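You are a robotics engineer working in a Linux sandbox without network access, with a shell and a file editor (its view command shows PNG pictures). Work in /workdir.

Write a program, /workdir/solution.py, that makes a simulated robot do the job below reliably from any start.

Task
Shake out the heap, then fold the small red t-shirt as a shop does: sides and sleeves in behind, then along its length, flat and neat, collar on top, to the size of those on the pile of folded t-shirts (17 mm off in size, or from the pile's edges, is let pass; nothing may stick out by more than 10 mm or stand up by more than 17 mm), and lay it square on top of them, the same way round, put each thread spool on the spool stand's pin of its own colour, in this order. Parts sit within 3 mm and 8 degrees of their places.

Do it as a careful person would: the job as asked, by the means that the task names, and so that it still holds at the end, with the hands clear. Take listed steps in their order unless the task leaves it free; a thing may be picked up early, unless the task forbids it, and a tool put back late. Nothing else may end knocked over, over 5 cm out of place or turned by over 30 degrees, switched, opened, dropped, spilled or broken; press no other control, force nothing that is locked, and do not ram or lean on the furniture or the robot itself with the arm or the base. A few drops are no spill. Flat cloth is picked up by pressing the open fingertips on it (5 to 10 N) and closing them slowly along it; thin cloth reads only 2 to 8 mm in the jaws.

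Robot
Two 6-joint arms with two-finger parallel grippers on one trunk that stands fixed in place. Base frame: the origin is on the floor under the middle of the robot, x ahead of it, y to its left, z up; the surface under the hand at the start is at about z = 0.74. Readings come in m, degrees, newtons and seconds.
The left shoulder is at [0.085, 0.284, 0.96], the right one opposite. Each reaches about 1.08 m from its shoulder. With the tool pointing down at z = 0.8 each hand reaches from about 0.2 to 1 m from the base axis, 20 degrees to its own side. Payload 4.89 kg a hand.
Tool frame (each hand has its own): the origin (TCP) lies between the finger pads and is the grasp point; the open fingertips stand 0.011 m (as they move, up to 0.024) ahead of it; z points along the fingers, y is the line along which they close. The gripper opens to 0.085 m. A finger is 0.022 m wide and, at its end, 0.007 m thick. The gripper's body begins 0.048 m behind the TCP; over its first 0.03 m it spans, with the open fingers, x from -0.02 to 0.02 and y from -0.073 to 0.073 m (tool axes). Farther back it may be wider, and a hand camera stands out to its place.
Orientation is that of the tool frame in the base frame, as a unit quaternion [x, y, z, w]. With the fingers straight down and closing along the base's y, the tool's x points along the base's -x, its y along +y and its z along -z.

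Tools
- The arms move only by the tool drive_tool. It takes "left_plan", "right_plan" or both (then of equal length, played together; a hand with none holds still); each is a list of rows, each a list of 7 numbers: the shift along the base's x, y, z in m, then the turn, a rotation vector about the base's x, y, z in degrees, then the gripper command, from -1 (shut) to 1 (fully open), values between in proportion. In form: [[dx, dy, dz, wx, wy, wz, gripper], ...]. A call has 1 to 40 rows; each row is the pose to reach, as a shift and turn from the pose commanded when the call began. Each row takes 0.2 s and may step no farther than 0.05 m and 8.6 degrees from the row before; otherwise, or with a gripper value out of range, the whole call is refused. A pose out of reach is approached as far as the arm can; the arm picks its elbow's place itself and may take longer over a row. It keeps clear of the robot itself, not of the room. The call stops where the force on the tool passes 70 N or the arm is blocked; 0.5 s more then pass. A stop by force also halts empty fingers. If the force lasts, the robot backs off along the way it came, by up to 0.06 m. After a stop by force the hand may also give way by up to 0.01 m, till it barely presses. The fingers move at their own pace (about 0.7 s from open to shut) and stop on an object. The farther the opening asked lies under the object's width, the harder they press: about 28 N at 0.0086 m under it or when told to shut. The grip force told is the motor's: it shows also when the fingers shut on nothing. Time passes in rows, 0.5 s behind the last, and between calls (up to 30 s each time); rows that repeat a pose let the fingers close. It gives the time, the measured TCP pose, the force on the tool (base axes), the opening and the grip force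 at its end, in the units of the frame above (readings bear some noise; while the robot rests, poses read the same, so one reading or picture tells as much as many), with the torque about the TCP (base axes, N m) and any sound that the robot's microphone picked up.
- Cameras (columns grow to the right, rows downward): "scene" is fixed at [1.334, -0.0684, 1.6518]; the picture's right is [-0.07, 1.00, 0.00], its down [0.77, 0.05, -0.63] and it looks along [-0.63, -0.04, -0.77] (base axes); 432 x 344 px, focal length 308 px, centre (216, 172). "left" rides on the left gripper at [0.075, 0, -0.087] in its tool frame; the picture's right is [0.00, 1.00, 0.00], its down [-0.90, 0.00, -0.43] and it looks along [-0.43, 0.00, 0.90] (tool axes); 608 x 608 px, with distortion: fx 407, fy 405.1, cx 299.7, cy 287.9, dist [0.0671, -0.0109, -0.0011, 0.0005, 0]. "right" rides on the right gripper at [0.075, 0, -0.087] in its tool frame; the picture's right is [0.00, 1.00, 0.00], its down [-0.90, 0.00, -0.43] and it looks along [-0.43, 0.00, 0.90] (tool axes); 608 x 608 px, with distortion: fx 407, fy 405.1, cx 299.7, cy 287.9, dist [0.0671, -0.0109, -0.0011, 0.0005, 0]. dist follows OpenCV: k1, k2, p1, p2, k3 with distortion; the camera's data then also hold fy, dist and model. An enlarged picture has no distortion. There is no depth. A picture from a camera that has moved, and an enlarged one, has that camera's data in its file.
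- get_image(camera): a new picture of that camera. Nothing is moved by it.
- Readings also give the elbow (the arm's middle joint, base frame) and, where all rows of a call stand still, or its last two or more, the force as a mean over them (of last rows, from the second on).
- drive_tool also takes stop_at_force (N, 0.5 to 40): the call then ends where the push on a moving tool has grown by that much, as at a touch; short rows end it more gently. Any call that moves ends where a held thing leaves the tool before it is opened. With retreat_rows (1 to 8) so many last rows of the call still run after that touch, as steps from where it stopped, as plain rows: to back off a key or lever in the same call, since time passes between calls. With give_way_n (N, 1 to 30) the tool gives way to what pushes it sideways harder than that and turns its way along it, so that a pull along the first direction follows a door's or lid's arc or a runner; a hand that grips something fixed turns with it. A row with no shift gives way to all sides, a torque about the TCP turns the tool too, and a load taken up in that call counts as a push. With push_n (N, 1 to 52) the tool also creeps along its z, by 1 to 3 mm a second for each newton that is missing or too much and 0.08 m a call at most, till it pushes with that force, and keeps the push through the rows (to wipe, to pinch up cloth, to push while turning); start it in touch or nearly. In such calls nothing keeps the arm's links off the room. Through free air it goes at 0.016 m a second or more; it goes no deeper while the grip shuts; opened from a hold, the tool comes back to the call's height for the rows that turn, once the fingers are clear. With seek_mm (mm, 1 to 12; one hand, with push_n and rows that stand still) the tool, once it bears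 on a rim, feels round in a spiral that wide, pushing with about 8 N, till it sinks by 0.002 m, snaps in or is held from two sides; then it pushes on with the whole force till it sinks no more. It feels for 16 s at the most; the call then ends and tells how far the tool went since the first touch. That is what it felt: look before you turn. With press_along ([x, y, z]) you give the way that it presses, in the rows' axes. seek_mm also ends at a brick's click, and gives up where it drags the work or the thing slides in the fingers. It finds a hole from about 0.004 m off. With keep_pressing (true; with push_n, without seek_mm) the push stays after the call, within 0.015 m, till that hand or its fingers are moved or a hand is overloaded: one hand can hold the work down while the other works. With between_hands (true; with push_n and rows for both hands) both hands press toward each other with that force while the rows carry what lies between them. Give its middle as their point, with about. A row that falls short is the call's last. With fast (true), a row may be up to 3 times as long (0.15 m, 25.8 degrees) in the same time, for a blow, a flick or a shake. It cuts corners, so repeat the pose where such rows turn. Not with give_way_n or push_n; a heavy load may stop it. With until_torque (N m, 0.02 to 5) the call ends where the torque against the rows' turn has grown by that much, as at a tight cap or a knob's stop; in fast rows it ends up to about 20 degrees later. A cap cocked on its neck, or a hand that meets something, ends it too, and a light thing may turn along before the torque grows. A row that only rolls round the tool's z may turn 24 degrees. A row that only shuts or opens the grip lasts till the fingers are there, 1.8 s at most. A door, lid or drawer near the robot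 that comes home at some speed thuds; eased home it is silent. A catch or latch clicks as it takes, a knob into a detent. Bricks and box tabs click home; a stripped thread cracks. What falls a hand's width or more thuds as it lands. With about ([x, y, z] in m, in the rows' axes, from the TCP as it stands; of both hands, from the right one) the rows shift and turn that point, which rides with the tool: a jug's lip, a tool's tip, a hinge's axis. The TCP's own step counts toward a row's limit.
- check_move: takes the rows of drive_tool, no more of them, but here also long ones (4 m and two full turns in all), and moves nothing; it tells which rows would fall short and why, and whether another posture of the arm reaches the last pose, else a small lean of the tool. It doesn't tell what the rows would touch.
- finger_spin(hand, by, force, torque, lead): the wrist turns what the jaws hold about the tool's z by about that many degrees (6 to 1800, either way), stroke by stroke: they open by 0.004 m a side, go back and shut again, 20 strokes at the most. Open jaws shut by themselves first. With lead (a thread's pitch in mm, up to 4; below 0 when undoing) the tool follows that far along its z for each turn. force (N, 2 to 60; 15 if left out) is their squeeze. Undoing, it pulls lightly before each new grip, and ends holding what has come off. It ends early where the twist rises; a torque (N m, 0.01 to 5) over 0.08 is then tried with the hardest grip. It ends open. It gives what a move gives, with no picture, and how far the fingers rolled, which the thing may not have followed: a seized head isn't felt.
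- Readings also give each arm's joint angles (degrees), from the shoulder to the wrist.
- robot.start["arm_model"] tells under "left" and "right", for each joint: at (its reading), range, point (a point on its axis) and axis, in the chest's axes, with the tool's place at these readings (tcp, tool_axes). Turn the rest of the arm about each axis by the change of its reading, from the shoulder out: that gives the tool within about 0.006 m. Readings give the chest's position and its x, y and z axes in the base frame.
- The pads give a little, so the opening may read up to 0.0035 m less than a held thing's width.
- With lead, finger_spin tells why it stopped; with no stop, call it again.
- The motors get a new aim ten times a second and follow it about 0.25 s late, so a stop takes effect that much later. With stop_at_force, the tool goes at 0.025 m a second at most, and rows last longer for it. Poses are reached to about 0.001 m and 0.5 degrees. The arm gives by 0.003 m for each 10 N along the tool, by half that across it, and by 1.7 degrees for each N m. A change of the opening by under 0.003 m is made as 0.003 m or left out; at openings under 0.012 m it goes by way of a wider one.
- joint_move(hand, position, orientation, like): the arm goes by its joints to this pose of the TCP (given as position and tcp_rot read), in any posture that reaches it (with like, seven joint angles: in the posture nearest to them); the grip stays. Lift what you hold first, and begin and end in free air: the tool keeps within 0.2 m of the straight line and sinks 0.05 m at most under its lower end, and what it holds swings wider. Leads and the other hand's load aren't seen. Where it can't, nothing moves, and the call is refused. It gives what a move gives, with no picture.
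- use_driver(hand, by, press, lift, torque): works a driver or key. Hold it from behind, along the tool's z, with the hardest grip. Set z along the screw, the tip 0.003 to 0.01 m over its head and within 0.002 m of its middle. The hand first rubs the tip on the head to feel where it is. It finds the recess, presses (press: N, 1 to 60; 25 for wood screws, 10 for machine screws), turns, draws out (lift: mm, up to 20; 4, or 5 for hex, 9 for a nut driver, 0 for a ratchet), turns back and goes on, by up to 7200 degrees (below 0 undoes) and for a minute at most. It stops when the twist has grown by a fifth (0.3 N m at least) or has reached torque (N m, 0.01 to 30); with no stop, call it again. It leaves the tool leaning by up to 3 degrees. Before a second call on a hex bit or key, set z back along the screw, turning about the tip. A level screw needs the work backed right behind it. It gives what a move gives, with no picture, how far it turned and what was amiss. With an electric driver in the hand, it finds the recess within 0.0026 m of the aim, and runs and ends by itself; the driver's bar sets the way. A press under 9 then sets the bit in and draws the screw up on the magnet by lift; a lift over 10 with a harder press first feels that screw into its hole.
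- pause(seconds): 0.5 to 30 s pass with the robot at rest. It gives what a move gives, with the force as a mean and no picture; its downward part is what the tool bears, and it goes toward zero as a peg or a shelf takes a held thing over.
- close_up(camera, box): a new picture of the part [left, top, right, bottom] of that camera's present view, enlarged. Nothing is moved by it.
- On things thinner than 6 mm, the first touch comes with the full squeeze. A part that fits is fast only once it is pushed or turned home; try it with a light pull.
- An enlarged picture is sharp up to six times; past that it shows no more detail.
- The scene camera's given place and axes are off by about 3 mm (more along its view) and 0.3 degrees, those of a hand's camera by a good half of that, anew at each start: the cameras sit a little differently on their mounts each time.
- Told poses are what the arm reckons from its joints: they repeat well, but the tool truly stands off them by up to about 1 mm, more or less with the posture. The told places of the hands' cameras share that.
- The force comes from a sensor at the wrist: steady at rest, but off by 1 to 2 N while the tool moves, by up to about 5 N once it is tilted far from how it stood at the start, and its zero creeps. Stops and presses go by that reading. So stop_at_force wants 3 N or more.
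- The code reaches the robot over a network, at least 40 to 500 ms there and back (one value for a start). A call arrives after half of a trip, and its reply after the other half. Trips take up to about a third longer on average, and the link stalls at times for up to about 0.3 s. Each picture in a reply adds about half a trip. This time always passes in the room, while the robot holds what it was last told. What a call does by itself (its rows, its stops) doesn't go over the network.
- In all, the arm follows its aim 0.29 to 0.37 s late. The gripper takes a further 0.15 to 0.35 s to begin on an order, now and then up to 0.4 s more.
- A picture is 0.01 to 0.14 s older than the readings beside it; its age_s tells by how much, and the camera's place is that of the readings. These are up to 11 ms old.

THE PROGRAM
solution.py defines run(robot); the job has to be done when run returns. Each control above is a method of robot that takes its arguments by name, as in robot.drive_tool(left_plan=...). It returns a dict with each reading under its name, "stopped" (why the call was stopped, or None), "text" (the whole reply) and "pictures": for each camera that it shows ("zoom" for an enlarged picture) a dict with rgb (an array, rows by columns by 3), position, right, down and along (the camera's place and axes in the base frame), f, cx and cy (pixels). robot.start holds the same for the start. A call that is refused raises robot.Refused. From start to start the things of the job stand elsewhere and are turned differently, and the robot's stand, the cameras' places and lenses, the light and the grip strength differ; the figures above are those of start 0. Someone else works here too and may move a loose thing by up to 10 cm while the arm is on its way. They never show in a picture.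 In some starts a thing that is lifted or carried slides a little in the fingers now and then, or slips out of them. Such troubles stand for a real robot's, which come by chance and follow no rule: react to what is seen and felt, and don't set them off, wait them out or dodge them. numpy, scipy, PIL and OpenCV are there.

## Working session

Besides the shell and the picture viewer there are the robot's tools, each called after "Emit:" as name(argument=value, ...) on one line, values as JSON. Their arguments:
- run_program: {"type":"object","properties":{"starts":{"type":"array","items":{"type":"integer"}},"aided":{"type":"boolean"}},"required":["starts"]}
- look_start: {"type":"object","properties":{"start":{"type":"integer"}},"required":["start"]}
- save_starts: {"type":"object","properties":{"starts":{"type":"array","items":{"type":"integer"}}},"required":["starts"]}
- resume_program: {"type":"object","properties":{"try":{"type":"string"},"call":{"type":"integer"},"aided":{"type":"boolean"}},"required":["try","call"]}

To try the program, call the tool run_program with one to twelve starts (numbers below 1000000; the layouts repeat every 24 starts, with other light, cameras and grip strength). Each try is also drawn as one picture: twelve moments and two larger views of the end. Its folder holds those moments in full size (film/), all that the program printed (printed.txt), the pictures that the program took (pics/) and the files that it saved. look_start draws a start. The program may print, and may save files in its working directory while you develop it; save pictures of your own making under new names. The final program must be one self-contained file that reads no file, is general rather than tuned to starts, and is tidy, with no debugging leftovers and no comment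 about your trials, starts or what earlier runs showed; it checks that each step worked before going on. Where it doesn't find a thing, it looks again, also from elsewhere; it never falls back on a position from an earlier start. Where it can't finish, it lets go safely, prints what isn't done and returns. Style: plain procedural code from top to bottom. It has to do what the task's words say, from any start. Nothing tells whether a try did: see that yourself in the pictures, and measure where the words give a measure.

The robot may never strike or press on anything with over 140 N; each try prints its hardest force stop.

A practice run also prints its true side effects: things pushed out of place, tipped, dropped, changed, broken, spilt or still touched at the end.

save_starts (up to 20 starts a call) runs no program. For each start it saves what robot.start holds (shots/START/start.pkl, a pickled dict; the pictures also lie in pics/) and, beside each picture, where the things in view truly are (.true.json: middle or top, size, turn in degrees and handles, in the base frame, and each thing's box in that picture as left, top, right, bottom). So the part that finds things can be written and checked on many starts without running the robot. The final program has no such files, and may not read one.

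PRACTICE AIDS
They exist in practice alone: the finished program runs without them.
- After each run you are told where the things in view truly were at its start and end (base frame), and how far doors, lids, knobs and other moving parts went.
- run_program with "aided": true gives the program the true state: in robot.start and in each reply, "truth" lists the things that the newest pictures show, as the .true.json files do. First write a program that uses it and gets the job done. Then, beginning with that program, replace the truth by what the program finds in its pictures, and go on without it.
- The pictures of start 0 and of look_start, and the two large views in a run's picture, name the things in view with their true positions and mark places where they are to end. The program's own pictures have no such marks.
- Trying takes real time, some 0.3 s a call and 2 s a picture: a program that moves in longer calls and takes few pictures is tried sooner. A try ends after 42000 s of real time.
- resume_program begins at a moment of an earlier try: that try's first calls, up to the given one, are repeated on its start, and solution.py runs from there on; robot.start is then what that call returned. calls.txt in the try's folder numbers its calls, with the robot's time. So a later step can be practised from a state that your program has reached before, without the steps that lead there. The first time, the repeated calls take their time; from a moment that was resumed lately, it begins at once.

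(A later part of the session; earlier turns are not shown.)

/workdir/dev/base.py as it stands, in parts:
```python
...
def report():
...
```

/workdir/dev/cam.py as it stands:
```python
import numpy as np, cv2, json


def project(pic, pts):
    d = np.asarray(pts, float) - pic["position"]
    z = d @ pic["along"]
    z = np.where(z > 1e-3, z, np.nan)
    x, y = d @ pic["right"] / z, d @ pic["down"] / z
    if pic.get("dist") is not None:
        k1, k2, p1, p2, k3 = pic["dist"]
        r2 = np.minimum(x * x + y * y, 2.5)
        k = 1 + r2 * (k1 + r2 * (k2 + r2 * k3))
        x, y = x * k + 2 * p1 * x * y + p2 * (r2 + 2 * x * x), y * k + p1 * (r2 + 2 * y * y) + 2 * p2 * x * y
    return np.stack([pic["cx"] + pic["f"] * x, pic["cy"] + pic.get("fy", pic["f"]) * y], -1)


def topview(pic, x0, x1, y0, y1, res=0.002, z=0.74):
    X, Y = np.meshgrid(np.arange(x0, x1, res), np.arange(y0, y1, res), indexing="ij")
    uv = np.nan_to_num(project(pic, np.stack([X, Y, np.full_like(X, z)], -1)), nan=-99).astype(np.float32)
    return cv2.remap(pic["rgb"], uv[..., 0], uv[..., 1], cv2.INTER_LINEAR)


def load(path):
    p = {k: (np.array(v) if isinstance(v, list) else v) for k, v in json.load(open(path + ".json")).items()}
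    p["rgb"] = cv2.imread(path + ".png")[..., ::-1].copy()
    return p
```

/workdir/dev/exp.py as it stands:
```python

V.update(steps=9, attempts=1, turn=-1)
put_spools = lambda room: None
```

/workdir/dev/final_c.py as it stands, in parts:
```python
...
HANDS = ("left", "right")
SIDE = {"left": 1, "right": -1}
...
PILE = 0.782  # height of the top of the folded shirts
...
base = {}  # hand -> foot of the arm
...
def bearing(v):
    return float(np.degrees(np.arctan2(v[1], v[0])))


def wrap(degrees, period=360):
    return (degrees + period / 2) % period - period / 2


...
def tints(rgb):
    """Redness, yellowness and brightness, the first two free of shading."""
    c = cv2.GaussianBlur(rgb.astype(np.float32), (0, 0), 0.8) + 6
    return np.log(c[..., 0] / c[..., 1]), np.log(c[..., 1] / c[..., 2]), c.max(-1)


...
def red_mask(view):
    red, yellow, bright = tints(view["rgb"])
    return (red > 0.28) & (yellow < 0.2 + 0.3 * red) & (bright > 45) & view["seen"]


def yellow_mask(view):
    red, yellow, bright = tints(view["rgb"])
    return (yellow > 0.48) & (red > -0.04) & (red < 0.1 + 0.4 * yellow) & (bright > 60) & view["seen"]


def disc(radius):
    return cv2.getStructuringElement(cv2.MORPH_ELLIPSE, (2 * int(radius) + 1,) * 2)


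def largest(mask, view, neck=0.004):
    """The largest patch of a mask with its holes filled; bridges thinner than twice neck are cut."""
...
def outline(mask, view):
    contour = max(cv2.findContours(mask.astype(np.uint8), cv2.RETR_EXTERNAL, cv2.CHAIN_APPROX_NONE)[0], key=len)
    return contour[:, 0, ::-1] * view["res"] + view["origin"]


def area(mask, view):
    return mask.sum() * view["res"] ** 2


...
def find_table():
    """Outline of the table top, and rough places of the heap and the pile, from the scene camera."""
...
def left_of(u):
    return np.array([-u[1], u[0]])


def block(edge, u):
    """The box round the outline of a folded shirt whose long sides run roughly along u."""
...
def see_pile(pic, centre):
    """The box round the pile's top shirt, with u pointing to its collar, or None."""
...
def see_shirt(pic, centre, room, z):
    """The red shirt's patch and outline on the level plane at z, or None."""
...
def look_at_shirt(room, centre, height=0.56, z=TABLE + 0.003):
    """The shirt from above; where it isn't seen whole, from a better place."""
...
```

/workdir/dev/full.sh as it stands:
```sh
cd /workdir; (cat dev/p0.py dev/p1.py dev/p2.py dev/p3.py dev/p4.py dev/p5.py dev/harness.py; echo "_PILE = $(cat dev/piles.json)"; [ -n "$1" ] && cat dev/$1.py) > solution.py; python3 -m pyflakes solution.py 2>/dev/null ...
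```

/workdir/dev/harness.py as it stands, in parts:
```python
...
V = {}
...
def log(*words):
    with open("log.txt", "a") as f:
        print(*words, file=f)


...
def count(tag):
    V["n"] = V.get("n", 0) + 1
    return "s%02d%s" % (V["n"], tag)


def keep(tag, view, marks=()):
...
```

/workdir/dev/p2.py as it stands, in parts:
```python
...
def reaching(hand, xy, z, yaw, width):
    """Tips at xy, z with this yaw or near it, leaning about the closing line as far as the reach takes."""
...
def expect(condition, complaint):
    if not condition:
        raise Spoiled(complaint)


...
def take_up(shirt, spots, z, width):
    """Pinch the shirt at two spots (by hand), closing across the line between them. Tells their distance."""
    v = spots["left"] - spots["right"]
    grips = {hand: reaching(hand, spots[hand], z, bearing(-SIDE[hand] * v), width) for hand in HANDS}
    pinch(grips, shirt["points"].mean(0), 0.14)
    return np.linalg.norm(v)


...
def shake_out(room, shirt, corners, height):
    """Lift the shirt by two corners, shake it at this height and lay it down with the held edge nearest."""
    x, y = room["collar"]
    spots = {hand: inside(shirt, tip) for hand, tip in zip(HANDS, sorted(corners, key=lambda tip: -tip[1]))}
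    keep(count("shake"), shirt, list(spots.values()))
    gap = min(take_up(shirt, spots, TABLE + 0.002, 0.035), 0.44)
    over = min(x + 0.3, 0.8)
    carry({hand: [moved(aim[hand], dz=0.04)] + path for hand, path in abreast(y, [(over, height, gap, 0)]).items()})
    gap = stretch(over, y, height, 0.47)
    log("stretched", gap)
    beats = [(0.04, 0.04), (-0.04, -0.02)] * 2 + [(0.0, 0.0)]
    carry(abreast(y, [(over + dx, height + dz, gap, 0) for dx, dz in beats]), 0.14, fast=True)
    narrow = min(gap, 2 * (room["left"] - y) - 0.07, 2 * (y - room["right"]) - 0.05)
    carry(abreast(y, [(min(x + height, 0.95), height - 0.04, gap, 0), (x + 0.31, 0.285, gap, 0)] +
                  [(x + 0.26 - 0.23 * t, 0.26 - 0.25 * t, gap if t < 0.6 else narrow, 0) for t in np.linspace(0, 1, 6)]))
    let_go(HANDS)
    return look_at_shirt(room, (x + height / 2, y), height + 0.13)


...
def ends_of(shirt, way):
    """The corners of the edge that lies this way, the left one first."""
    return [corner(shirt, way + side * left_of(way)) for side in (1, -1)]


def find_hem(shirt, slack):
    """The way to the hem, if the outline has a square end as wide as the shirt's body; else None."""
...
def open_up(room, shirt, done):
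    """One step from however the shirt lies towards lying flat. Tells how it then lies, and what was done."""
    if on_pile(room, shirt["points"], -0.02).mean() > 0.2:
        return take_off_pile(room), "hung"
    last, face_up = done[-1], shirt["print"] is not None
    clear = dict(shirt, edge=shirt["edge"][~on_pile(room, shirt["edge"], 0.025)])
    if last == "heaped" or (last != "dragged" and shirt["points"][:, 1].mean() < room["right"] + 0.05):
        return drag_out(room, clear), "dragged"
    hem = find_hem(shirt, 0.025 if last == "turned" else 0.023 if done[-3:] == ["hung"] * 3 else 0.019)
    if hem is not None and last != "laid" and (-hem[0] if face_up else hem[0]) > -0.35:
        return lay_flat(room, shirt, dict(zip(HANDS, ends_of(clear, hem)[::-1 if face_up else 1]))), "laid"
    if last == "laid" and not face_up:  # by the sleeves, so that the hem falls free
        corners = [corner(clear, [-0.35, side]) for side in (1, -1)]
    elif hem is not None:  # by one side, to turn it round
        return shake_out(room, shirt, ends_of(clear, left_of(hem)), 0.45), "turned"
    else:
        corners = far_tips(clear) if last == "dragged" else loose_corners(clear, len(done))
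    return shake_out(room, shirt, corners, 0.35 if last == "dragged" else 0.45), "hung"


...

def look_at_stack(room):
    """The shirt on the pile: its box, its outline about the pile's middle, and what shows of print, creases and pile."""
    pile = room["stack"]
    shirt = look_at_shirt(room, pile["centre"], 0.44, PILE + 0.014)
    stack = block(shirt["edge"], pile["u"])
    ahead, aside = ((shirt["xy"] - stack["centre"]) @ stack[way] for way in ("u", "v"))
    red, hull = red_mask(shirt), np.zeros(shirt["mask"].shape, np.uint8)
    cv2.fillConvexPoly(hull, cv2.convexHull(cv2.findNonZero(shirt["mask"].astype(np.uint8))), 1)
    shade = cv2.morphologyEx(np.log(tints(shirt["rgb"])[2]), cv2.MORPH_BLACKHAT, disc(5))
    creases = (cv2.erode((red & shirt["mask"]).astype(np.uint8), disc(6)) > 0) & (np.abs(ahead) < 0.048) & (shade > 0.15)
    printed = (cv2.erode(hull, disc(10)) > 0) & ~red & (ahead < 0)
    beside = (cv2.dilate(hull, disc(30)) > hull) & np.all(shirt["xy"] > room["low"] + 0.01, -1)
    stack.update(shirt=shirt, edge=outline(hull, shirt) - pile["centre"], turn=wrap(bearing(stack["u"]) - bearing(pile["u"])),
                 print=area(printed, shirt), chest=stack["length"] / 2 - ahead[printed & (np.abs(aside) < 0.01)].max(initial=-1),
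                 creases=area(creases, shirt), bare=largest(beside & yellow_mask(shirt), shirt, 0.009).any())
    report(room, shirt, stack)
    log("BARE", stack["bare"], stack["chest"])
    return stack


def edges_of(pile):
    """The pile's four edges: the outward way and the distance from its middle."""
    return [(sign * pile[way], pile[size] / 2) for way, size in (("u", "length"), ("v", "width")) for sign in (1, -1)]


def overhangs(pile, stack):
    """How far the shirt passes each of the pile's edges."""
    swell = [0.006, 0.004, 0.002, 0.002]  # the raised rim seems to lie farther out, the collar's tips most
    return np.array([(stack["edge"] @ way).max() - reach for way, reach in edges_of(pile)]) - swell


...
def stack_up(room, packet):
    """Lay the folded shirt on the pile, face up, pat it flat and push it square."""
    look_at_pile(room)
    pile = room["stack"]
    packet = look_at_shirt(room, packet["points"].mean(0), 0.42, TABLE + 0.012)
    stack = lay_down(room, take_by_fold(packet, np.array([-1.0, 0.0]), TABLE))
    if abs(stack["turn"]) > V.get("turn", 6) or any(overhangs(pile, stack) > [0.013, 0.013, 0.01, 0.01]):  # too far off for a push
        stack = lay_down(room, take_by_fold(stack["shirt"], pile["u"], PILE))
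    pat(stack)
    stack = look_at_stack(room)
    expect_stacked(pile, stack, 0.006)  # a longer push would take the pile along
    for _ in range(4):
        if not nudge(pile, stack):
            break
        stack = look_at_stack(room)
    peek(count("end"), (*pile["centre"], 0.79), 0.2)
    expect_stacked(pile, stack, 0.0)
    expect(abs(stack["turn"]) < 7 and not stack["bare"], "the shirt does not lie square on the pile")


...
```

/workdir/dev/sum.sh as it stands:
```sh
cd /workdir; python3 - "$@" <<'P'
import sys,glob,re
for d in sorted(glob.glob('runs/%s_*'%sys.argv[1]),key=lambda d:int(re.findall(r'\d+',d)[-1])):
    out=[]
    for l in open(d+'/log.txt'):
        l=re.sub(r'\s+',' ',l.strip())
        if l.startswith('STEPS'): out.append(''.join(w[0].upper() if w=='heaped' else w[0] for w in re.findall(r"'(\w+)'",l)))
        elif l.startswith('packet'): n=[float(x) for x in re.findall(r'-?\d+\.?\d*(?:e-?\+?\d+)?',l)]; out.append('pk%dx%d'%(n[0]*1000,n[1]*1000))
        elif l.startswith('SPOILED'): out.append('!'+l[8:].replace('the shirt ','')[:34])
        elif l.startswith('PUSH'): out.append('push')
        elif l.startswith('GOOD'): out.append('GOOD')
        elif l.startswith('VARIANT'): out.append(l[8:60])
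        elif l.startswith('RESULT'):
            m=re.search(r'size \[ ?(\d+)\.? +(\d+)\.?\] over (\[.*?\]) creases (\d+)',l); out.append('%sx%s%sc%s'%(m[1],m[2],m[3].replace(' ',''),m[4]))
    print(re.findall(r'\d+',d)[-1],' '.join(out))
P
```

View /workdir/view/q1.png

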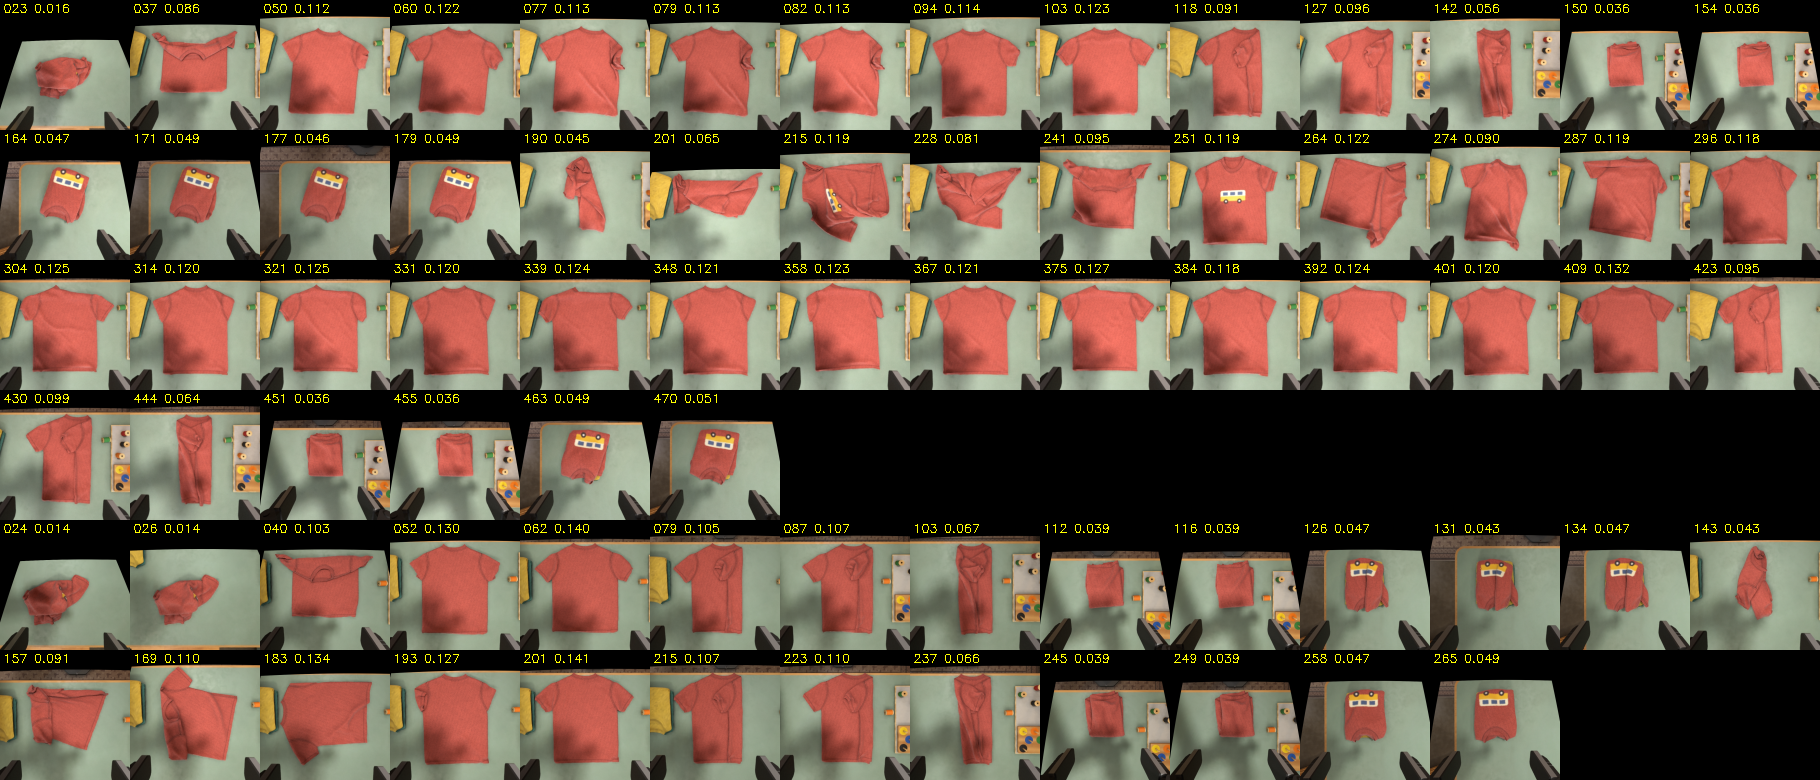

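View /workdir/view/q.png

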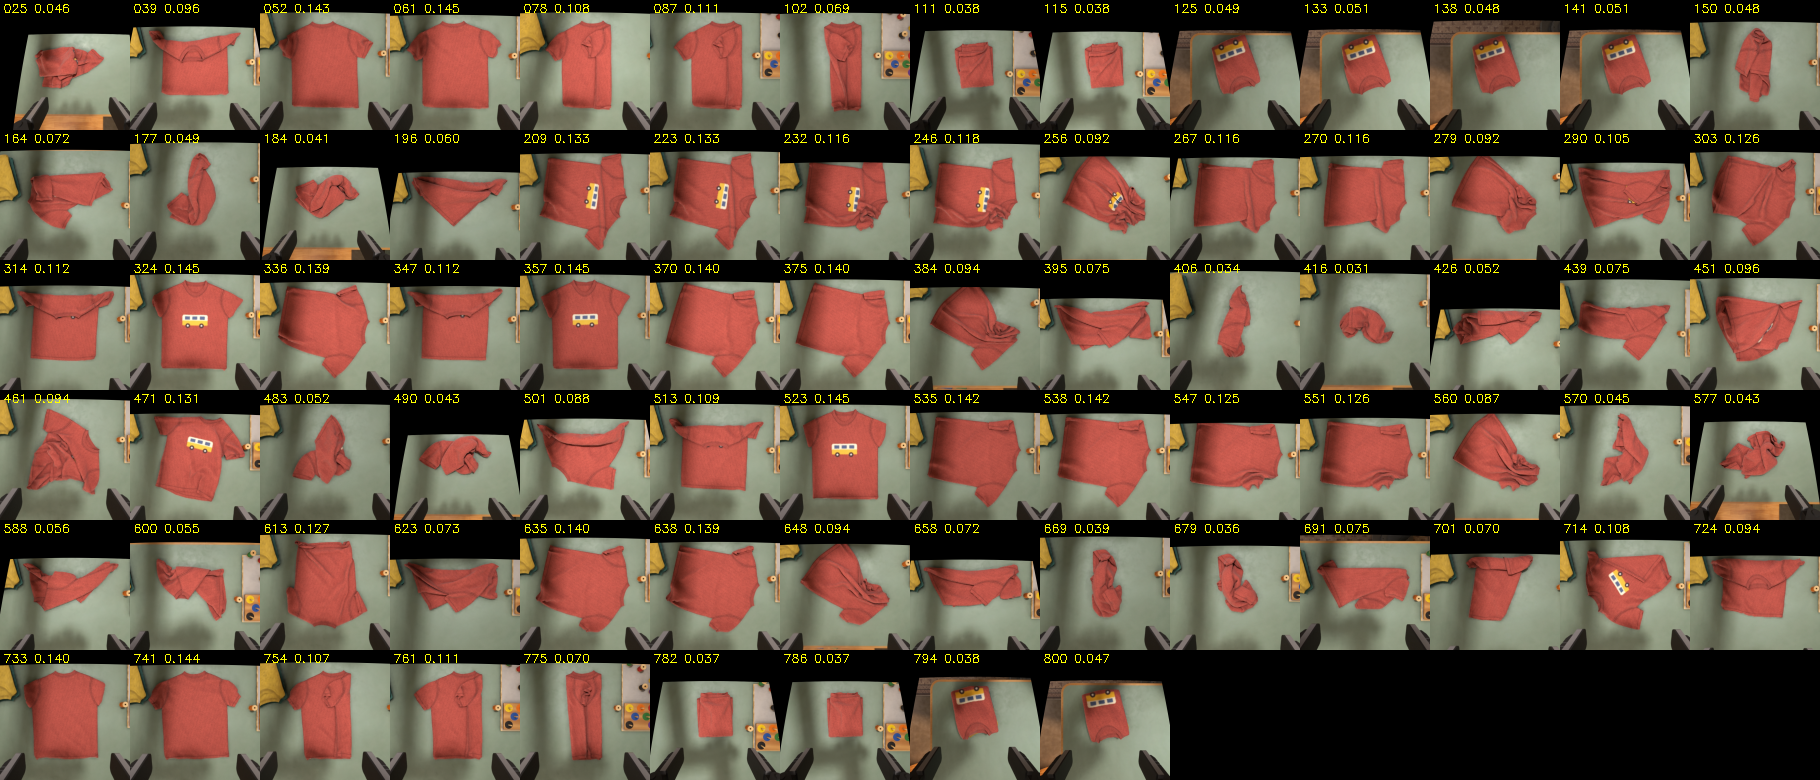

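```bash
cd /workdir && cat > dev/t36.py <<'P'
import sys,glob; sys.path[:0]=['/workdir/dev','/workdir']; sys.dont_write_bytecode=True
import numpy as np, cv2, solution as S
from cam import load
def stacks(d):
    fs=[f[:-4] for f in sorted(glob.glob(d+'/pics/*_right.png'))]
    sc=load(sorted(glob.glob(d+'/pics/*_scene.png'))[-1][:-4]); S.picture=lambda c:sc
    room=S.find_table(); room['near']=room['low'][0]-0.01
    ps=[(f,load(f)) for f in fs]; ps=[x for x in ps if x[1]['position'][2]<1.19]; last=ps[-1][1]
    for f,p in ps:
        if np.linalg.norm(p['position']-last['position'])>0.03: continue
        pile=S.see_pile(p,room['pile'])
        if pile and pile['whole']: room['stack']=pile; continue
        if 'stack' not in room: continue
        sh=S.see_shirt(p,room['stack']['centre'],room,S.PILE+0.014); S.look_at_shirt=lambda *a:sh
        yield f,room,S.look_at_stack(room)
if __name__=='__main__':
 for run in sys.argv[1:]:
  for d in sorted(glob.glob('/workdir/runs/%s_*'%run)):
    out=[]
    for f,room,st in stacks(d):
        sh=st['shirt']; ahead,aside=((sh['xy']-st['centre'])@st[w] for w in 'uv')
        red=S.red_mask(sh)&sh['mask']
        shade=cv2.morphologyEx(np.log(S.tints(sh["rgb"])[2]), cv2.MORPH_BLACKHAT, S.disc(5))
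        m=(cv2.erode(red.astype(np.uint8),S.disc(9))>0)&(ahead>-0.048)&(ahead<0.08)&(np.abs(aside)>0.06)
        e=sh['edge']; hull=cv2.convexHull(e.astype(np.float32))
        side=e[(np.abs((e-st['centre'])@st['v'])>0.055)&((e-st['centre'])@st['u']>-0.07)]
        dent=max(cv2.pointPolygonTest(hull,tuple(map(float,q)),True) for q in side[::2])
        out.append('%d/%d'%((m&(shade>0.12)).sum(),dent*1e3))
        if run=='030' and d[-3:] in('140','136'): print(d[-3:],f[-9:-6],np.round(S.overhangs(room['stack'],st)*1e3),round(st['turn'],1),round(st['creases']*1e6),round(st['chest']*1e3))
    print(d[-3:]+':',' '.join(out),end='; ')
  print()
P
python3 dev/t36.py 026 028 029 030; python3 - <<'P'
import sys,glob; sys.path[:0]=['/workdir/dev','/workdir']; sys.dont_write_bytecode=True
import numpy as np, solution as S
from cam import load
for h in S.HANDS: S.base[h]=np.array([0.06,0.42*S.SIDE[h],0.96])
for n in (336,370,535,635,209):
    p=load('/workdir/runs/030_start140/pics/%d_right'%n); sh=S.see_shirt(p,(0.55,-0.33),dict(near=0.23,low=[0,-2]),0.743)
    hem=S.find_hem(sh,0.025); print(n,hem,end=' ')
    if hem is None: print(S.find_hem(sh,0.035)); continue
    c=S.ends_of(sh,hem)[::-1 if sh['print'] is not None else 1]; v=c[0]-c[1]
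    for h,q in zip(S.HANDS,c):
        try: print(h,np.round(q,2),np.round(S.reaching(h,q,0.741,S.bearing(-S.SIDE[h]*v),0.03)[3:6]),end=' ')
        except S.Spoiled as e: print(h,np.round(q,2),e,end=' ')
    print()
P
```

```text
112: 0/31 1/30; 113: 0/6 0/4 0/4 0/3; 114: 0/3 0/3; 115: 0/30 0/4 0/3; 116: 2/8 9/10 10/9; 117: 11/29 1/28; 118: 0/32 0/3 0/4; 119: 49/30 44/29 49/30 57/30; 120: 0/4 0/4; 121: 0/4 0/4 0/4; 122: 27/6 36/8; 123: 57/32 73/32; 
101: 42/32 20/33; 102: 31/3 0/3; 103: 0/5 0/4; 104: 0/27 0/32 0/31 0/2 0/3; 105: 13/5 21/5; 106: 0/29 0/31; 107: 0/3 0/3; 108: 0/2 0/3; 110: 43/36 26/35 34/37 36/37 28/36 27/37; 111: 19/29 13/32; t76: 23/31 24/32 24/32; t85: 0/4 0/3 0/3; 
104: 33/35 176/29 148/11 14/9; 110: 356/41 82/38 76/38 113/40; 111: 0/3 0/3 0/5 2/3 1/3 1/4; 113: 0/9 47/31 75/34 83/35 69/36 80/35; 116: 450/15 53/25 220/40 211/54; 119: 209/4 19/33 47/37 55/36; 121: 0/31 0/34 0/31 0/34; 123: 18/29 1/29 4/28 7/30; 
134: 0/31 0/32; 135: 22/31 48/33 45/33; 136 164 [-4.  7.  3. -4.] 1.0 58 154
136 171 [ 0.  6.  9. -2.] 1.7 163 159
136 179 [ 0.  6.  9. -2.] 1.7 152 158
136 463 [-1.  7.  4.  5.] 1.9 26 150
136 470 [4. 7. 7. 7.] 2.3 46 152
136: 301/9 381/7 369/6 125/13 152/15; 137: 29/34 24/35 27/35 33/36; 138: 0/3 0/3; 139: 0/35 0/4 0/4; 140 125 [ 4.  7.  3. -5.] 2.2 1 156
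140 133 [ 8.  6.  5. -2.] 1.0 0 159
140 141 [ 8.  6.  5. -2.] 0.9 0 159
140 794 [-0.  2. -7. -0.] -0.9 0 161
140 800 [ 2.  1. -6. -1.] -2.0 0 162
140: 0/3 0/3 0/3 0/29 0/3; 141: 3/31 0/4 6/32; 142: 0/4 0/3; 143: 0/5 0/3; 144: 68/31 65/32 0/5 0/3; 145: 0/5 0/4; 
336 None [-0.1157579  -0.99327746]
370 [-0.3018917  -0.95334223] left [ 0.62 -0.58] the shirt lies out of the left hand's reach right [ 0.32 -0.48] [-18.  -6.   2.] 
535 [-0.11080003 -0.99384272] left [ 0.63 -0.57] the shirt lies out of the left hand's reach right [ 0.34 -0.53] [-7.  0. -0.] 
635 [-0.22485951 -0.9743912 ] left [ 0.61 -0.58] the shirt lies out of the left hand's reach right [ 0.34 -0.52] [-13.  -2.   0.] 
209 [-0.15934134 -0.98722355] left [ 0.35 -0.54] [-38.  24. -19.] right [ 0.63 -0.58] [142.  24. -19.] 
```

```bash
cd /workdir && sed -n 124,140p runs/030_start140/calls.txt | cut -c1-150; python3 - <<'P'
import sys,glob; sys.path[:0]=['/workdir/dev','/workdir']; sys.dont_write_bytecode=True
import numpy as np, cv2, solution as S
from t36 import stacks
for f,room,st in stacks('/workdir/runs/030_start140'):
    if f[-9:-6]!='133': continue
    pile=room['stack']; sh=st['shirt']
    print(room['low'],pile['length'],pile['width'],S.overhangs(pile,st),st['bare'],st['print'],st['length'],st['width'])
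    im=sh['rgb'].copy(); im2=im.copy(); im2[S.yellow_mask(sh)]=(255,255,0); im2[~np.all(sh["xy"] > room["low"] + 0.01, -1)]//=2
    cv2.imwrite('view/m.png',np.hstack([im[170:550,170:550],im2[170:550,170:550]])[...,::-1])
P
sed -i "s/@st\['u'\]>-0.07/@st['u']>-0.02/; /if run=='030' and/d" dev/t36.py; python3 dev/t36.py 026 028 029 030 | sed 's/[0-9]*\///g'
```

```text
124 348.2 s drive_tool
125 353.9 s drive_tool
126 357.2 s drive_tool
127 360.6 s drive_tool
128 360.8 s get_image
129 362.4 s drive_tool
130 362.6 s get_image
131 368.2 s drive_tool
132 370.2 s drive_tool
133 372.5 s drive_tool
134 376.0 s drive_tool
135 379.5 s drive_tool
136 383.0 s drive_tool
137 386.4 s drive_tool
138 390.8 s drive_tool
139 393.0 s drive_tool
140 396.5 s drive_tool
[ 0.236 -0.896] 0.21936439168460026 0.179928758337231 [ 0.00799046  0.00573407  0.00517517 -0.00181766] False 0.007006 0.24079079873293152 0.18587593739262287
112: 4 2; 113: 6 4 4 3; 114: 3 3; 115: 5 4 3; 116: 8 10 10; 117: 3 3; 118: 3 3 4; 119: 5 7 7 7; 120: 4 4; 121: 4 4 4; 122: 6 8; 123: 7 7; 
101: 8 3; 102: 3 3; 103: 4 4; 104: 2 3 3 1 2; 105: 5 5; 106: 3 3; 107: 3 3; 108: 2 3; 110: 6 5 5 6 6 6; 111: 4 4; t76: 9 6 8; t85: 4 3 3; 
104: 6 6 11 9; 110: 7 9 10 10; 111: 3 3 3 3 3 4; 113: 9 9 12 9 10 10; 116: 16 12 13 14; 119: 4 4 6 7; 121: 3 3 4 3; 123: 3 4 3 2; 
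134: 4 4; 135: 5 6 7; 136: 4 4 4 13 15; 137: 3 3 3 4; 138: 3 3; 139: 4 4 4; 140: 3 2 2 3 3; 141: 3 4 4; 142: 4 3; 143: 5 3; 144: 32 32 5 3; 145: 5 4; 
```

View /workdir/view/m.png

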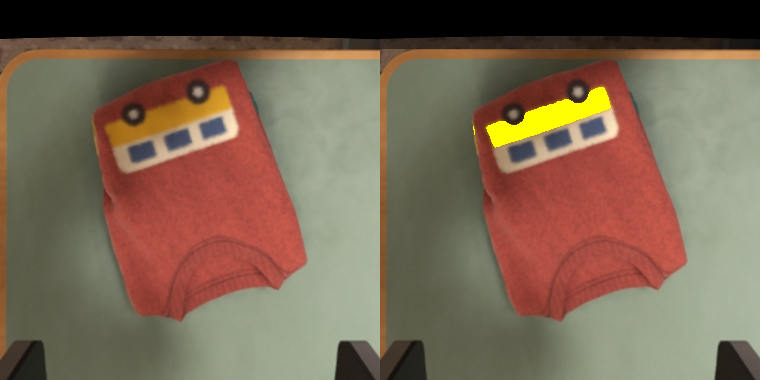

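```bash
cd /workdir && cp dev/p2.py dev/old10_p2.py && python3 - <<'P'
s=open('dev/p2.py').read()
def rep(a,b):
    global s
    assert s.count(a)==1,a
    s=s.replace(a,b)
rep('z, bearing(-SIDE[hand] * v), width)','z, wrap(bearing(v) - 90) - 90 * SIDE[hand], width)')
rep('''"""Lift the shirt by two corners, shake it at this height and lay it down with the held edge nearest."""''',
    '''"""Lift the shirt by two corners (the left hand's first), shake it and lay it down with the held edge nearest."""''')
rep('zip(HANDS, sorted(corners, key=lambda tip: -tip[1]))}','zip(HANDS, corners)}')
rep('ends_of(clear, left_of(hem)), 0.45), "turned"','ends_of(clear, left_of(hem))[::-1], 0.45), "turned"')
rep('return shake_out(room, shirt, corners, 0.35 if','return shake_out(room, shirt, sorted(corners, key=lambda tip: -tip[1]), 0.35 if')
i=s.index('def look_at_stack'); j=s.index('def edges_of')
s=s[:i]+'''def look_at_stack(room):
    """The shirt on the pile: its box, its outline about the pile's middle, and what shows of print, creases and layers."""
    pile = room["stack"]
    shirt = look_at_shirt(room, pile["centre"], 0.44, PILE + 0.014)
    stack = block(shirt["edge"], pile["u"])
    ahead, aside = (shirt["xy"] - stack["centre"]) @ stack["u"], np.abs((shirt["xy"] - stack["centre"]) @ stack["v"])
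    red, hull = (red_mask(shirt) & shirt["mask"]).astype(np.uint8), np.zeros(shirt["mask"].shape, np.uint8)
    cv2.fillConvexPoly(hull, cv2.convexHull(cv2.findNonZero(red)), 1)
    shade = cv2.morphologyEx(np.log(tints(shirt["rgb"])[2]), cv2.MORPH_BLACKHAT, disc(5))
    printed = (cv2.erode(hull, disc(10)) > red) & (ahead < 0)
    creases = (cv2.erode(red, disc(6)) > 0) & (np.abs(ahead) < 0.048) & (shade > 0.15)
    steps = (cv2.erode(red, disc(9)) > 0) & (np.abs(ahead - 0.01) < 0.06) & (aside > 0.06) & (shade > 0.12)
    dents = (cv2.erode(hull, disc(12)) > shirt["mask"]) & (ahead > -0.02) & (aside > 0.055)
    beside = (cv2.dilate(hull, disc(30)) > hull) & np.all(shirt["xy"] > room["low"] + 0.01, -1)
    stack.update(shirt=shirt, edge=outline(hull, shirt) - pile["centre"], turn=wrap(bearing(stack["u"]) - bearing(pile["u"])),
                 print=area(printed, shirt), chest=stack["length"] / 2 - ahead[printed & (aside < 0.01)].max(initial=-1),
                 creases=area(creases, shirt), ragged=area(steps, shirt) > 0.00009 or dents.any(),
                 bare=largest(beside & yellow_mask(shirt), shirt, 0.009).any())
    V["x"] = (int(steps.sum()), int(dents.sum()))
    report(room, shirt, stack)
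    return stack


'''+s[j:]
rep('''    expect(abs(stack["turn"]) < 7 and''','''    expect(not stack["ragged"], "a layer sticks out at the shirt's side")
    expect(abs(stack["turn"]) < 7 and''')
open('dev/p2.py','w').write(s)
open('dev/exp.py','w').write('''
V.update(steps=8, attempts=1)
put_spools = lambda room: None
fold_up = stack_up = lambda room, shirt: None
_lay_flat = lay_flat
def lay_flat(room, shirt, corners):
    shirt = _lay_flat(room, shirt, corners)
    hem = find_hem(shirt, 0.019)
    if not V.get("forced") and hem is not None:
        V["forced"] = True
        shirt = shake_out(room, shirt, ends_of(shirt, left_of(hem))[::-1], 0.45)
        keep(count("Fturned"), shirt)
        hem = find_hem(shirt, 0.025)
        log("VARIANT", hem is not None)
        if hem is not None:
            shirt = _lay_flat(room, shirt, dict(zip(HANDS, ends_of(shirt, hem)[::-1])))
    return shirt
''')
P
sh dev/full.sh exp; mkdir -p /tmp/w && cd /tmp/w && python3 - <<'P'
import sys,glob; sys.path[:0]=['/workdir/dev','/workdir']; sys.dont_write_bytecode=True
import numpy as np, cv2, solution as S
from t36 import stacks
S.report=lambda *a:None
for run in ('026','028','029','030'):
  for d in sorted(glob.glob('/workdir/runs/%s_*'%run)):
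    print(d[-3:]+':',' '.join('%d%s%s'%(S.V['x'][0],'d'*(S.V['x'][1]>0),'!'*int(st['ragged'])) for f,room,st in stacks(d)),end='; ')
  print()
P
```

```text
112: 0 0; 113: 0 0 0 0; 114: 0 0; 115: 0 0 0; 116: 0 0 0; 117: 0 0; 118: 0 0 0; 119: 25 20 31 31; 120: 0 0; 121: 0 0 0; 122: 0 3; 123: 55 59; 
101: 7 0; 102: 31 0; 103: 0 0; 104: 0 0 0 0 0; 105: 3 4; 106: 0 0; 107: 0 0; 108: 0 0; 110: 11 7 4 7 6 6; 111: 0 0; t76: 0 1 0; t85: 0 0 0; 
104: 11 139! 116! 7; 110: 282! 82 75 96!; 111: 0 0 0 0 0 0; 113: 0 47 75 83 69 80; 116: 383d! 39 220d! 211d!; 119: 203! 0 21 26; 121: 0 0 0 0; 123: 1 0 0 0; 
134: 0 0; 135: 0 11 11; 136: 278! 326! 320! 125d! 152d!; 137: 8 10 12 11; 138: 0 0; 139: 0 0 0; 140: 0 0 0 0 0; 141: 0 0 0; 142: 0 0; 143: 0 0; 144: 62d! 59d! 0 0; 145: 0 0; 
```

Emit:
run_program(starts=[20,13,3,9,2,16], aided=true)

```text
start 20: the program ran to its end; ended at 242 s after 88 calls; force stops 0; side effects: none; picture: runs/031_start20/film.png
truly, at the start (base frame, m): small red t-shirt middle [0.741, -0.751, 0.772], its own corners (two of the hem, then the upper outer ends) [[0.667, -0.779, 0.741], [0.734, -0.75, 0.741], [0.818, -0.831, 0.741], [0.666, -0.694, 0.741]], the middle of its top edge [0.828, -0.748, 0.745], 21% lying open; red thread spool middle [0.318, 0.04, 0.767], turned 90.0 degrees; orange thread spool middle [0.506, -0.071, 0.758], turned -130.0 degrees; yellow thread spool middle [0.373, 0.096, 0.767], turned 90.0 degrees; green thread spool middle [0.291, -0.012, 0.767], turned 158.0 degrees; blue thread spool middle [0.311, 0.109, 0.767], turned -151.0 degrees; purple thread spool middle [0.427, 0.096, 0.767], turned 90.0 degrees; black thread spool middle [0.407, 0.048, 0.767], turned -8.0 degrees; spool stand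 middle [0.547, 0.04, 0.77], turned -90.0 degrees; grey sewing board middle [0.455, 0.04, 0.744], turned -90.0 degrees; folded t-shirt middle [0.39, -0.686, 0.771], turned -76.0 degrees; folded t-shirt middle [0.4, -0.673, 0.75], turned -79.0 degrees
truly, at the end (base frame, m): small red t-shirt middle [0.533, -0.344, 0.744], its own corners (two of the hem, then the upper outer ends) [[0.744, -0.199, 0.75], [0.741, -0.489, 0.752], [0.445, -0.564, 0.751], [0.438, -0.113, 0.751]], the middle of its top edge [0.344, -0.344, 0.742], 95% lying open; red thread spool middle [0.318, 0.04, 0.767], turned 90.0 degrees; orange thread spool middle [0.506, -0.071, 0.758], turned -130.0 degrees; yellow thread spool middle [0.373, 0.096, 0.767], turned 90.0 degrees; green thread spool middle [0.291, -0.012, 0.767], turned 158.0 degrees; blue thread spool middle [0.311, 0.109, 0.767], turned -151.0 degrees; purple thread spool middle [0.427, 0.096, 0.767], turned 90.0 degrees; black thread spool middle [0.407, 0.048, 0.767], turned -8.0 degrees; folded t-shirt middle [0.39, -0.686, 0.771], turned -76.0 degrees; folded t-shirt middle [0.4, -0.673, 0.75], turned -79.0 degrees; grey sewing board middle [0.455, 0.04, 0.744], turned -90.0 degrees; spool stand middle [0.547, 0.04, 0.77], turned -90.0 degrees
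Done.

start 13: the program ran to its end; ended at 291 s after 105 calls; force stops 0; side effects: none; picture: runs/031_start13/film.png
truly, at the start (base frame, m): small red t-shirt middle [0.929, -0.276, 0.772], its own corners (two of the hem, then the upper outer ends) [[0.851, -0.262, 0.741], [0.923, -0.271, 0.741], [0.954, -0.384, 0.741], [0.894, -0.189, 0.741]], the middle of its top edge [1.006, -0.318, 0.745], 21% lying open; red thread spool middle [0.528, 0.39, 0.767], turned 23.0 degrees; orange thread spool middle [0.627, 0.334, 0.767], turned 90.0 degrees; yellow thread spool middle [0.588, 0.466, 0.767], turned 94.0 degrees; green thread spool middle [0.518, 0.334, 0.767], turned 90.0 degrees; blue thread spool middle [0.456, 0.467, 0.752], turned 97.0 degrees; purple thread spool middle [0.627, 0.446, 0.767], turned 90.0 degrees; black thread spool middle [0.573, 0.39, 0.767], turned 90.0 degrees; grey sewing board middle [0.655, 0.39, 0.744], turned -90.0 degrees; spool stand middle [0.747, 0.39, 0.77], turned -90.0 degrees; folded t-shirt middle [0.655, -0.317, 0.771], turned -119.0 degrees; folded t-shirt middle [0.663, -0.314, 0.75], turned -122.0 degrees
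truly, at the end (base frame, m): small red t-shirt middle [0.629, 0.016, 0.746], its own corners (two of the hem, then the upper outer ends) [[0.503, 0.215, 0.742], [0.664, 0.235, 0.742], [0.867, -0.027, 0.751], [0.526, -0.129, 0.741]], the middle of its top edge [0.648, -0.168, 0.742], 80% lying open; red thread spool middle [0.518, 0.379, 0.767], turned 24.0 degrees; orange thread spool middle [0.617, 0.323, 0.767], turned 90.0 degrees; yellow thread spool middle [0.578, 0.455, 0.767], turned 94.0 degrees; green thread spool middle [0.508, 0.323, 0.767], turned 90.0 degrees; blue thread spool middle [0.456, 0.467, 0.752], turned 97.0 degrees; purple thread spool middle [0.617, 0.435, 0.767], turned 90.0 degrees; black thread spool middle [0.563, 0.379, 0.767], turned 90.0 degrees; grey sewing board middle [0.644, 0.378, 0.744], turned -90.0 degrees; folded t-shirt middle [0.655, -0.317, 0.771], turned -119.0 degrees; folded t-shirt middle [0.663, -0.314, 0.75], turned -122.0 degrees; spool stand middle [0.736, 0.379, 0.77], turned -90.0 degrees
Not done: the red shirt folded on the pile, the spools on their pins (the shirt could not be spread out).

start 3: the program ran to its end; ended at 286 s after 110 calls; force stops 0; side effects: none; picture: runs/031_start3/film.png
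truly, at the start (base frame, m): small red t-shirt middle [1.033, -0.452, 0.772], its own corners (two of the hem, then the upper outer ends) [[0.956, -0.433, 0.741], [1.027, -0.447, 0.741], [1.051, -0.561, 0.741], [1.003, -0.362, 0.741]], the middle of its top edge [1.106, -0.498, 0.745], 20% lying open; red thread spool middle [0.618, 0.34, 0.767], turned 90.0 degrees; orange thread spool middle [0.7, 0.211, 0.758], turned -24.0 degrees; yellow thread spool middle [0.687, 0.417, 0.767], turned -72.0 degrees; green thread spool middle [0.578, 0.25, 0.758], turned -122.0 degrees; blue thread spool middle [0.618, 0.396, 0.767], turned 90.0 degrees; purple thread spool middle [0.727, 0.396, 0.767], turned 90.0 degrees; black thread spool middle [0.673, 0.34, 0.767], turned 90.0 degrees; grey sewing board middle [0.755, 0.34, 0.744], turned -90.0 degrees; spool stand middle [0.847, 0.34, 0.77], turned -90.0 degrees; folded t-shirt middle [0.771, -0.403, 0.771], turned -81.0 degrees; folded t-shirt middle [0.782, -0.391, 0.75], turned -83.0 degrees
truly, at the end (base frame, m): small red t-shirt middle [0.698, -0.057, 0.747], its own corners (two of the hem, then the upper outer ends) [[0.894, -0.207, 0.753], [0.896, 0.096, 0.753], [0.593, 0.172, 0.749], [0.592, -0.29, 0.756]], the middle of its top edge [0.677, -0.057, 0.746], 72% lying open; red thread spool middle [0.618, 0.34, 0.767], turned 90.0 degrees; orange thread spool middle [0.7, 0.211, 0.758], turned -24.0 degrees; yellow thread spool middle [0.687, 0.417, 0.767], turned -72.0 degrees; green thread spool middle [0.578, 0.25, 0.758], turned -122.0 degrees; blue thread spool middle [0.618, 0.396, 0.767], turned 90.0 degrees; purple thread spool middle [0.727, 0.396, 0.767], turned 90.0 degrees; black thread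 spool middle [0.673, 0.34, 0.767], turned 90.0 degrees; grey sewing board middle [0.755, 0.34, 0.744], turned -90.0 degrees
Not done: the red shirt folded on the pile, the spools on their pins (the shirt could not be spread out).

start 9: the program ran to its end; ended at 286 s after 108 calls; force stops 0; side effects: none; picture: runs/031_start9/film.png
truly, at the start (base frame, m): small red t-shirt middle [0.846, -0.639, 0.772], its own corners (two of the hem, then the upper outer ends) [[0.767, -0.635, 0.741], [0.84, -0.635, 0.741], [0.884, -0.743, 0.741], [0.8, -0.557, 0.741]], the middle of its top edge [0.927, -0.671, 0.745], 21% lying open; red thread spool middle [0.36, 0.137, 0.752], turned 94.0 degrees; orange thread spool middle [0.579, 0.014, 0.758], turned 126.0 degrees; yellow thread spool middle [0.473, 0.196, 0.767], turned 90.0 degrees; green thread spool middle [0.404, 0.089, 0.767], turned -138.0 degrees; blue thread spool middle [0.415, 0.224, 0.767], turned -48.0 degrees; purple thread spool middle [0.527, 0.196, 0.767], turned 90.0 degrees; black thread spool middle [0.484, 0.112, 0.767], turned -101.0 degrees; grey sewing board middle [0.555, 0.14, 0.744], turned -90.0 degrees; spool stand middle [0.647, 0.14, 0.77], turned -90.0 degrees
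truly, at the end (base frame, m): small red t-shirt middle [0.558, -0.248, 0.745], its own corners (two of the hem, then the upper outer ends) [[0.779, -0.152, 0.772], [0.778, -0.362, 0.747], [0.423, -0.452, 0.749], [0.434, -0.122, 0.754]], the middle of its top edge [0.355, -0.237, 0.746], 88% lying open; red thread spool middle [0.36, 0.137, 0.752], turned 94.0 degrees; orange thread spool middle [0.579, 0.014, 0.758], turned 126.0 degrees; yellow thread spool middle [0.473, 0.196, 0.767], turned 90.0 degrees; green thread spool middle [0.404, 0.089, 0.767], turned -138.0 degrees; blue thread spool middle [0.415, 0.224, 0.767], turned -48.0 degrees; purple thread spool middle [0.527, 0.196, 0.767], turned 90.0 degrees; black thread spool middle [0.484, 0.112, 0.767], turned -101.0 degrees; folded t-shirt middle [0.52, -0.608, 0.771], turned -66.0 degrees; grey sewing board middle [0.555, 0.14, 0.744], turned -90.0 degrees; folded t-shirt middle [0.528, -0.601, 0.75], turned -69.0 degrees; spool stand middle [0.647, 0.14, 0.77], turned -90.0 degrees
Not done: the red shirt folded on the pile, the spools on their pins (the shirt could not be spread out).

start 2: the program ran to its end; ended at 269 s after 110 calls; force stops 0; side effects: none; picture: runs/031_start2/film.png
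truly, at the start (base frame, m): small red t-shirt middle [0.798, -0.351, 0.772], its own corners (two of the hem, then the upper outer ends) [[0.724, -0.322, 0.741], [0.794, -0.345, 0.741], [0.803, -0.461, 0.741], [0.78, -0.258, 0.741]], the middle of its top edge [0.866, -0.406, 0.745], 20% lying open; red thread spool middle [0.346, 0.407, 0.767], turned -92.0 degrees; orange thread spool middle [0.477, 0.334, 0.767], turned 90.0 degrees; yellow thread spool middle [0.423, 0.446, 0.767], turned 90.0 degrees; green thread spool middle [0.311, 0.328, 0.752], turned -89.0 degrees; blue thread spool middle [0.345, 0.495, 0.752], turned 12.0 degrees; purple thread spool middle [0.477, 0.446, 0.767], turned 90.0 degrees; black thread spool middle [0.455, 0.378, 0.767], turned 111.0 degrees; spool stand middle [0.597, 0.39, 0.77], turned -90.0 degrees; grey sewing board middle [0.505, 0.39, 0.744], turned -90.0 degrees
truly, at the end (base frame, m): small red t-shirt middle [0.549, 0.013, 0.744], its own corners (two of the hem, then the upper outer ends) [[0.775, 0.164, 0.753], [0.777, -0.141, 0.746], [0.412, -0.165, 0.741], [0.424, 0.192, 0.762]], the middle of its top edge [0.348, 0.009, 0.742], 94% lying open; red thread spool middle [0.346, 0.407, 0.767], turned -92.0 degrees; orange thread spool middle [0.477, 0.334, 0.767], turned 90.0 degrees; yellow thread spool middle [0.423, 0.446, 0.767], turned 90.0 degrees; green thread spool middle [0.311, 0.328, 0.752], turned -89.0 degrees; blue thread spool middle [0.345, 0.495, 0.752], turned 12.0 degrees; purple thread spool middle [0.477, 0.446, 0.767], turned 90.0 degrees; black thread spool middle [0.455, 0.378, 0.767], turned 111.0 degrees; grey sewing board middle [0.505, 0.39, 0.744], turned -90.0 degrees; spool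 stand middle [0.597, 0.39, 0.77], turned -90.0 degrees; folded t-shirt middle [0.492, -0.361, 0.771], turned -95.0 degrees; folded t-shirt middle [0.502, -0.363, 0.75], turned -98.0 degrees
Not done: the red shirt folded on the pile, the spools on their pins (the shirt could not be spread out).

start 16: the program ran to its end; ended at 285 s after 106 calls; force stops 0; side effects: none; picture: runs/031_start16/film.png
truly, at the start (base frame, m): small red t-shirt middle [1.001, -0.394, 0.772], its own corners (two of the hem, then the upper outer ends) [[0.93, -0.428, 0.741], [0.994, -0.394, 0.741], [1.084, -0.467, 0.741], [0.921, -0.344, 0.741]], the middle of its top edge [1.087, -0.384, 0.745], 20% lying open; red thread spool middle [0.583, 0.262, 0.767], turned -76.0 degrees; orange thread spool middle [0.689, 0.235, 0.767], turned 177.0 degrees; yellow thread spool middle [0.623, 0.346, 0.767], turned 90.0 degrees; green thread spool middle [0.614, 0.177, 0.752], turned 6.0 degrees; blue thread spool middle [0.511, 0.372, 0.752], turned -79.0 degrees; purple thread spool middle [0.677, 0.346, 0.767], turned 90.0 degrees; black thread spool middle [0.635, 0.257, 0.767], turned -14.0 degrees; grey sewing board middle [0.705, 0.29, 0.744], turned -90.0 degrees; spool stand middle [0.797, 0.29, 0.77], turned -90.0 degrees; folded t-shirt middle [0.646, -0.43, 0.771], turned -106.0 degrees; folded t-shirt middle [0.656, -0.429, 0.75], turned -108.0 degrees
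truly, at the end (base frame, m): small red t-shirt middle [0.628, -0.127, 0.749], its own corners (two of the hem, then the upper outer ends) [[0.559, -0.241, 0.746], [0.692, -0.202, 0.77], [0.538, 0.12, 0.755], [0.759, -0.264, 0.741]], the middle of its top edge [0.745, -0.015, 0.744], 53% lying open; red thread spool middle [0.583, 0.262, 0.767], turned -76.0 degrees; orange thread spool middle [0.689, 0.235, 0.767], turned 177.0 degrees; yellow thread spool middle [0.623, 0.346, 0.767], turned 90.0 degrees; green thread spool middle [0.614, 0.177, 0.752], turned 6.0 degrees; blue thread spool middle [0.511, 0.372, 0.752], turned -79.0 degrees; purple thread spool middle [0.677, 0.346, 0.767], turned 90.0 degrees; black thread spool middle [0.635, 0.257, 0.767], turned -14.0 degrees; folded t-shirt middle [0.646, -0.43, 0.771], turned -106.0 degrees; grey sewing board middle [0.705, 0.29, 0.744], turned -90.0 degrees; folded t-shirt middle [0.656, -0.429, 0.75], turned -108.0 degrees
Not done: the red shirt folded on the pile, the spools on their pins (the shirt could not be spread out).
```

```bash
cd /workdir; sh dev/sum.sh 031; python3 - <<'P'
import cv2,glob,numpy as np,re
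rows=[]
for d in sorted(glob.glob('runs/031_*')):
    fs=[f for f in sorted(glob.glob(d+'/k_s*.png')) if re.search('turned|laid|hung|freed|heaped|dragged',f)][2:]
    ims=[]
    for f in fs:
        im=cv2.resize(cv2.imread(f),(200,200),interpolation=cv2.INTER_AREA); cv2.putText(im,d[14:]+' '+f.split('k_s')[1][2:-4],(3,15),0,0.5,(0,255,255),1); ims.append(im)
    while len(ims)<7: ims.append(ims[0]*0)
    rows.append(np.hstack(ims[:7]))
cv2.imwrite('view/m.png',np.vstack(rows))
P
```

```text
2 True !in spread the fingers did not get  HdhlHdltl
3 True !in spread slipped out of the finge HdhlHdhhh
9 True !in spread the fingers did not get  HdhlHdltl
13 !in spread slipped out of the finge HdhHdhhht
16 !in spread the fingers did not get  HdhHdhhhh
20 True Hdhltlf
```

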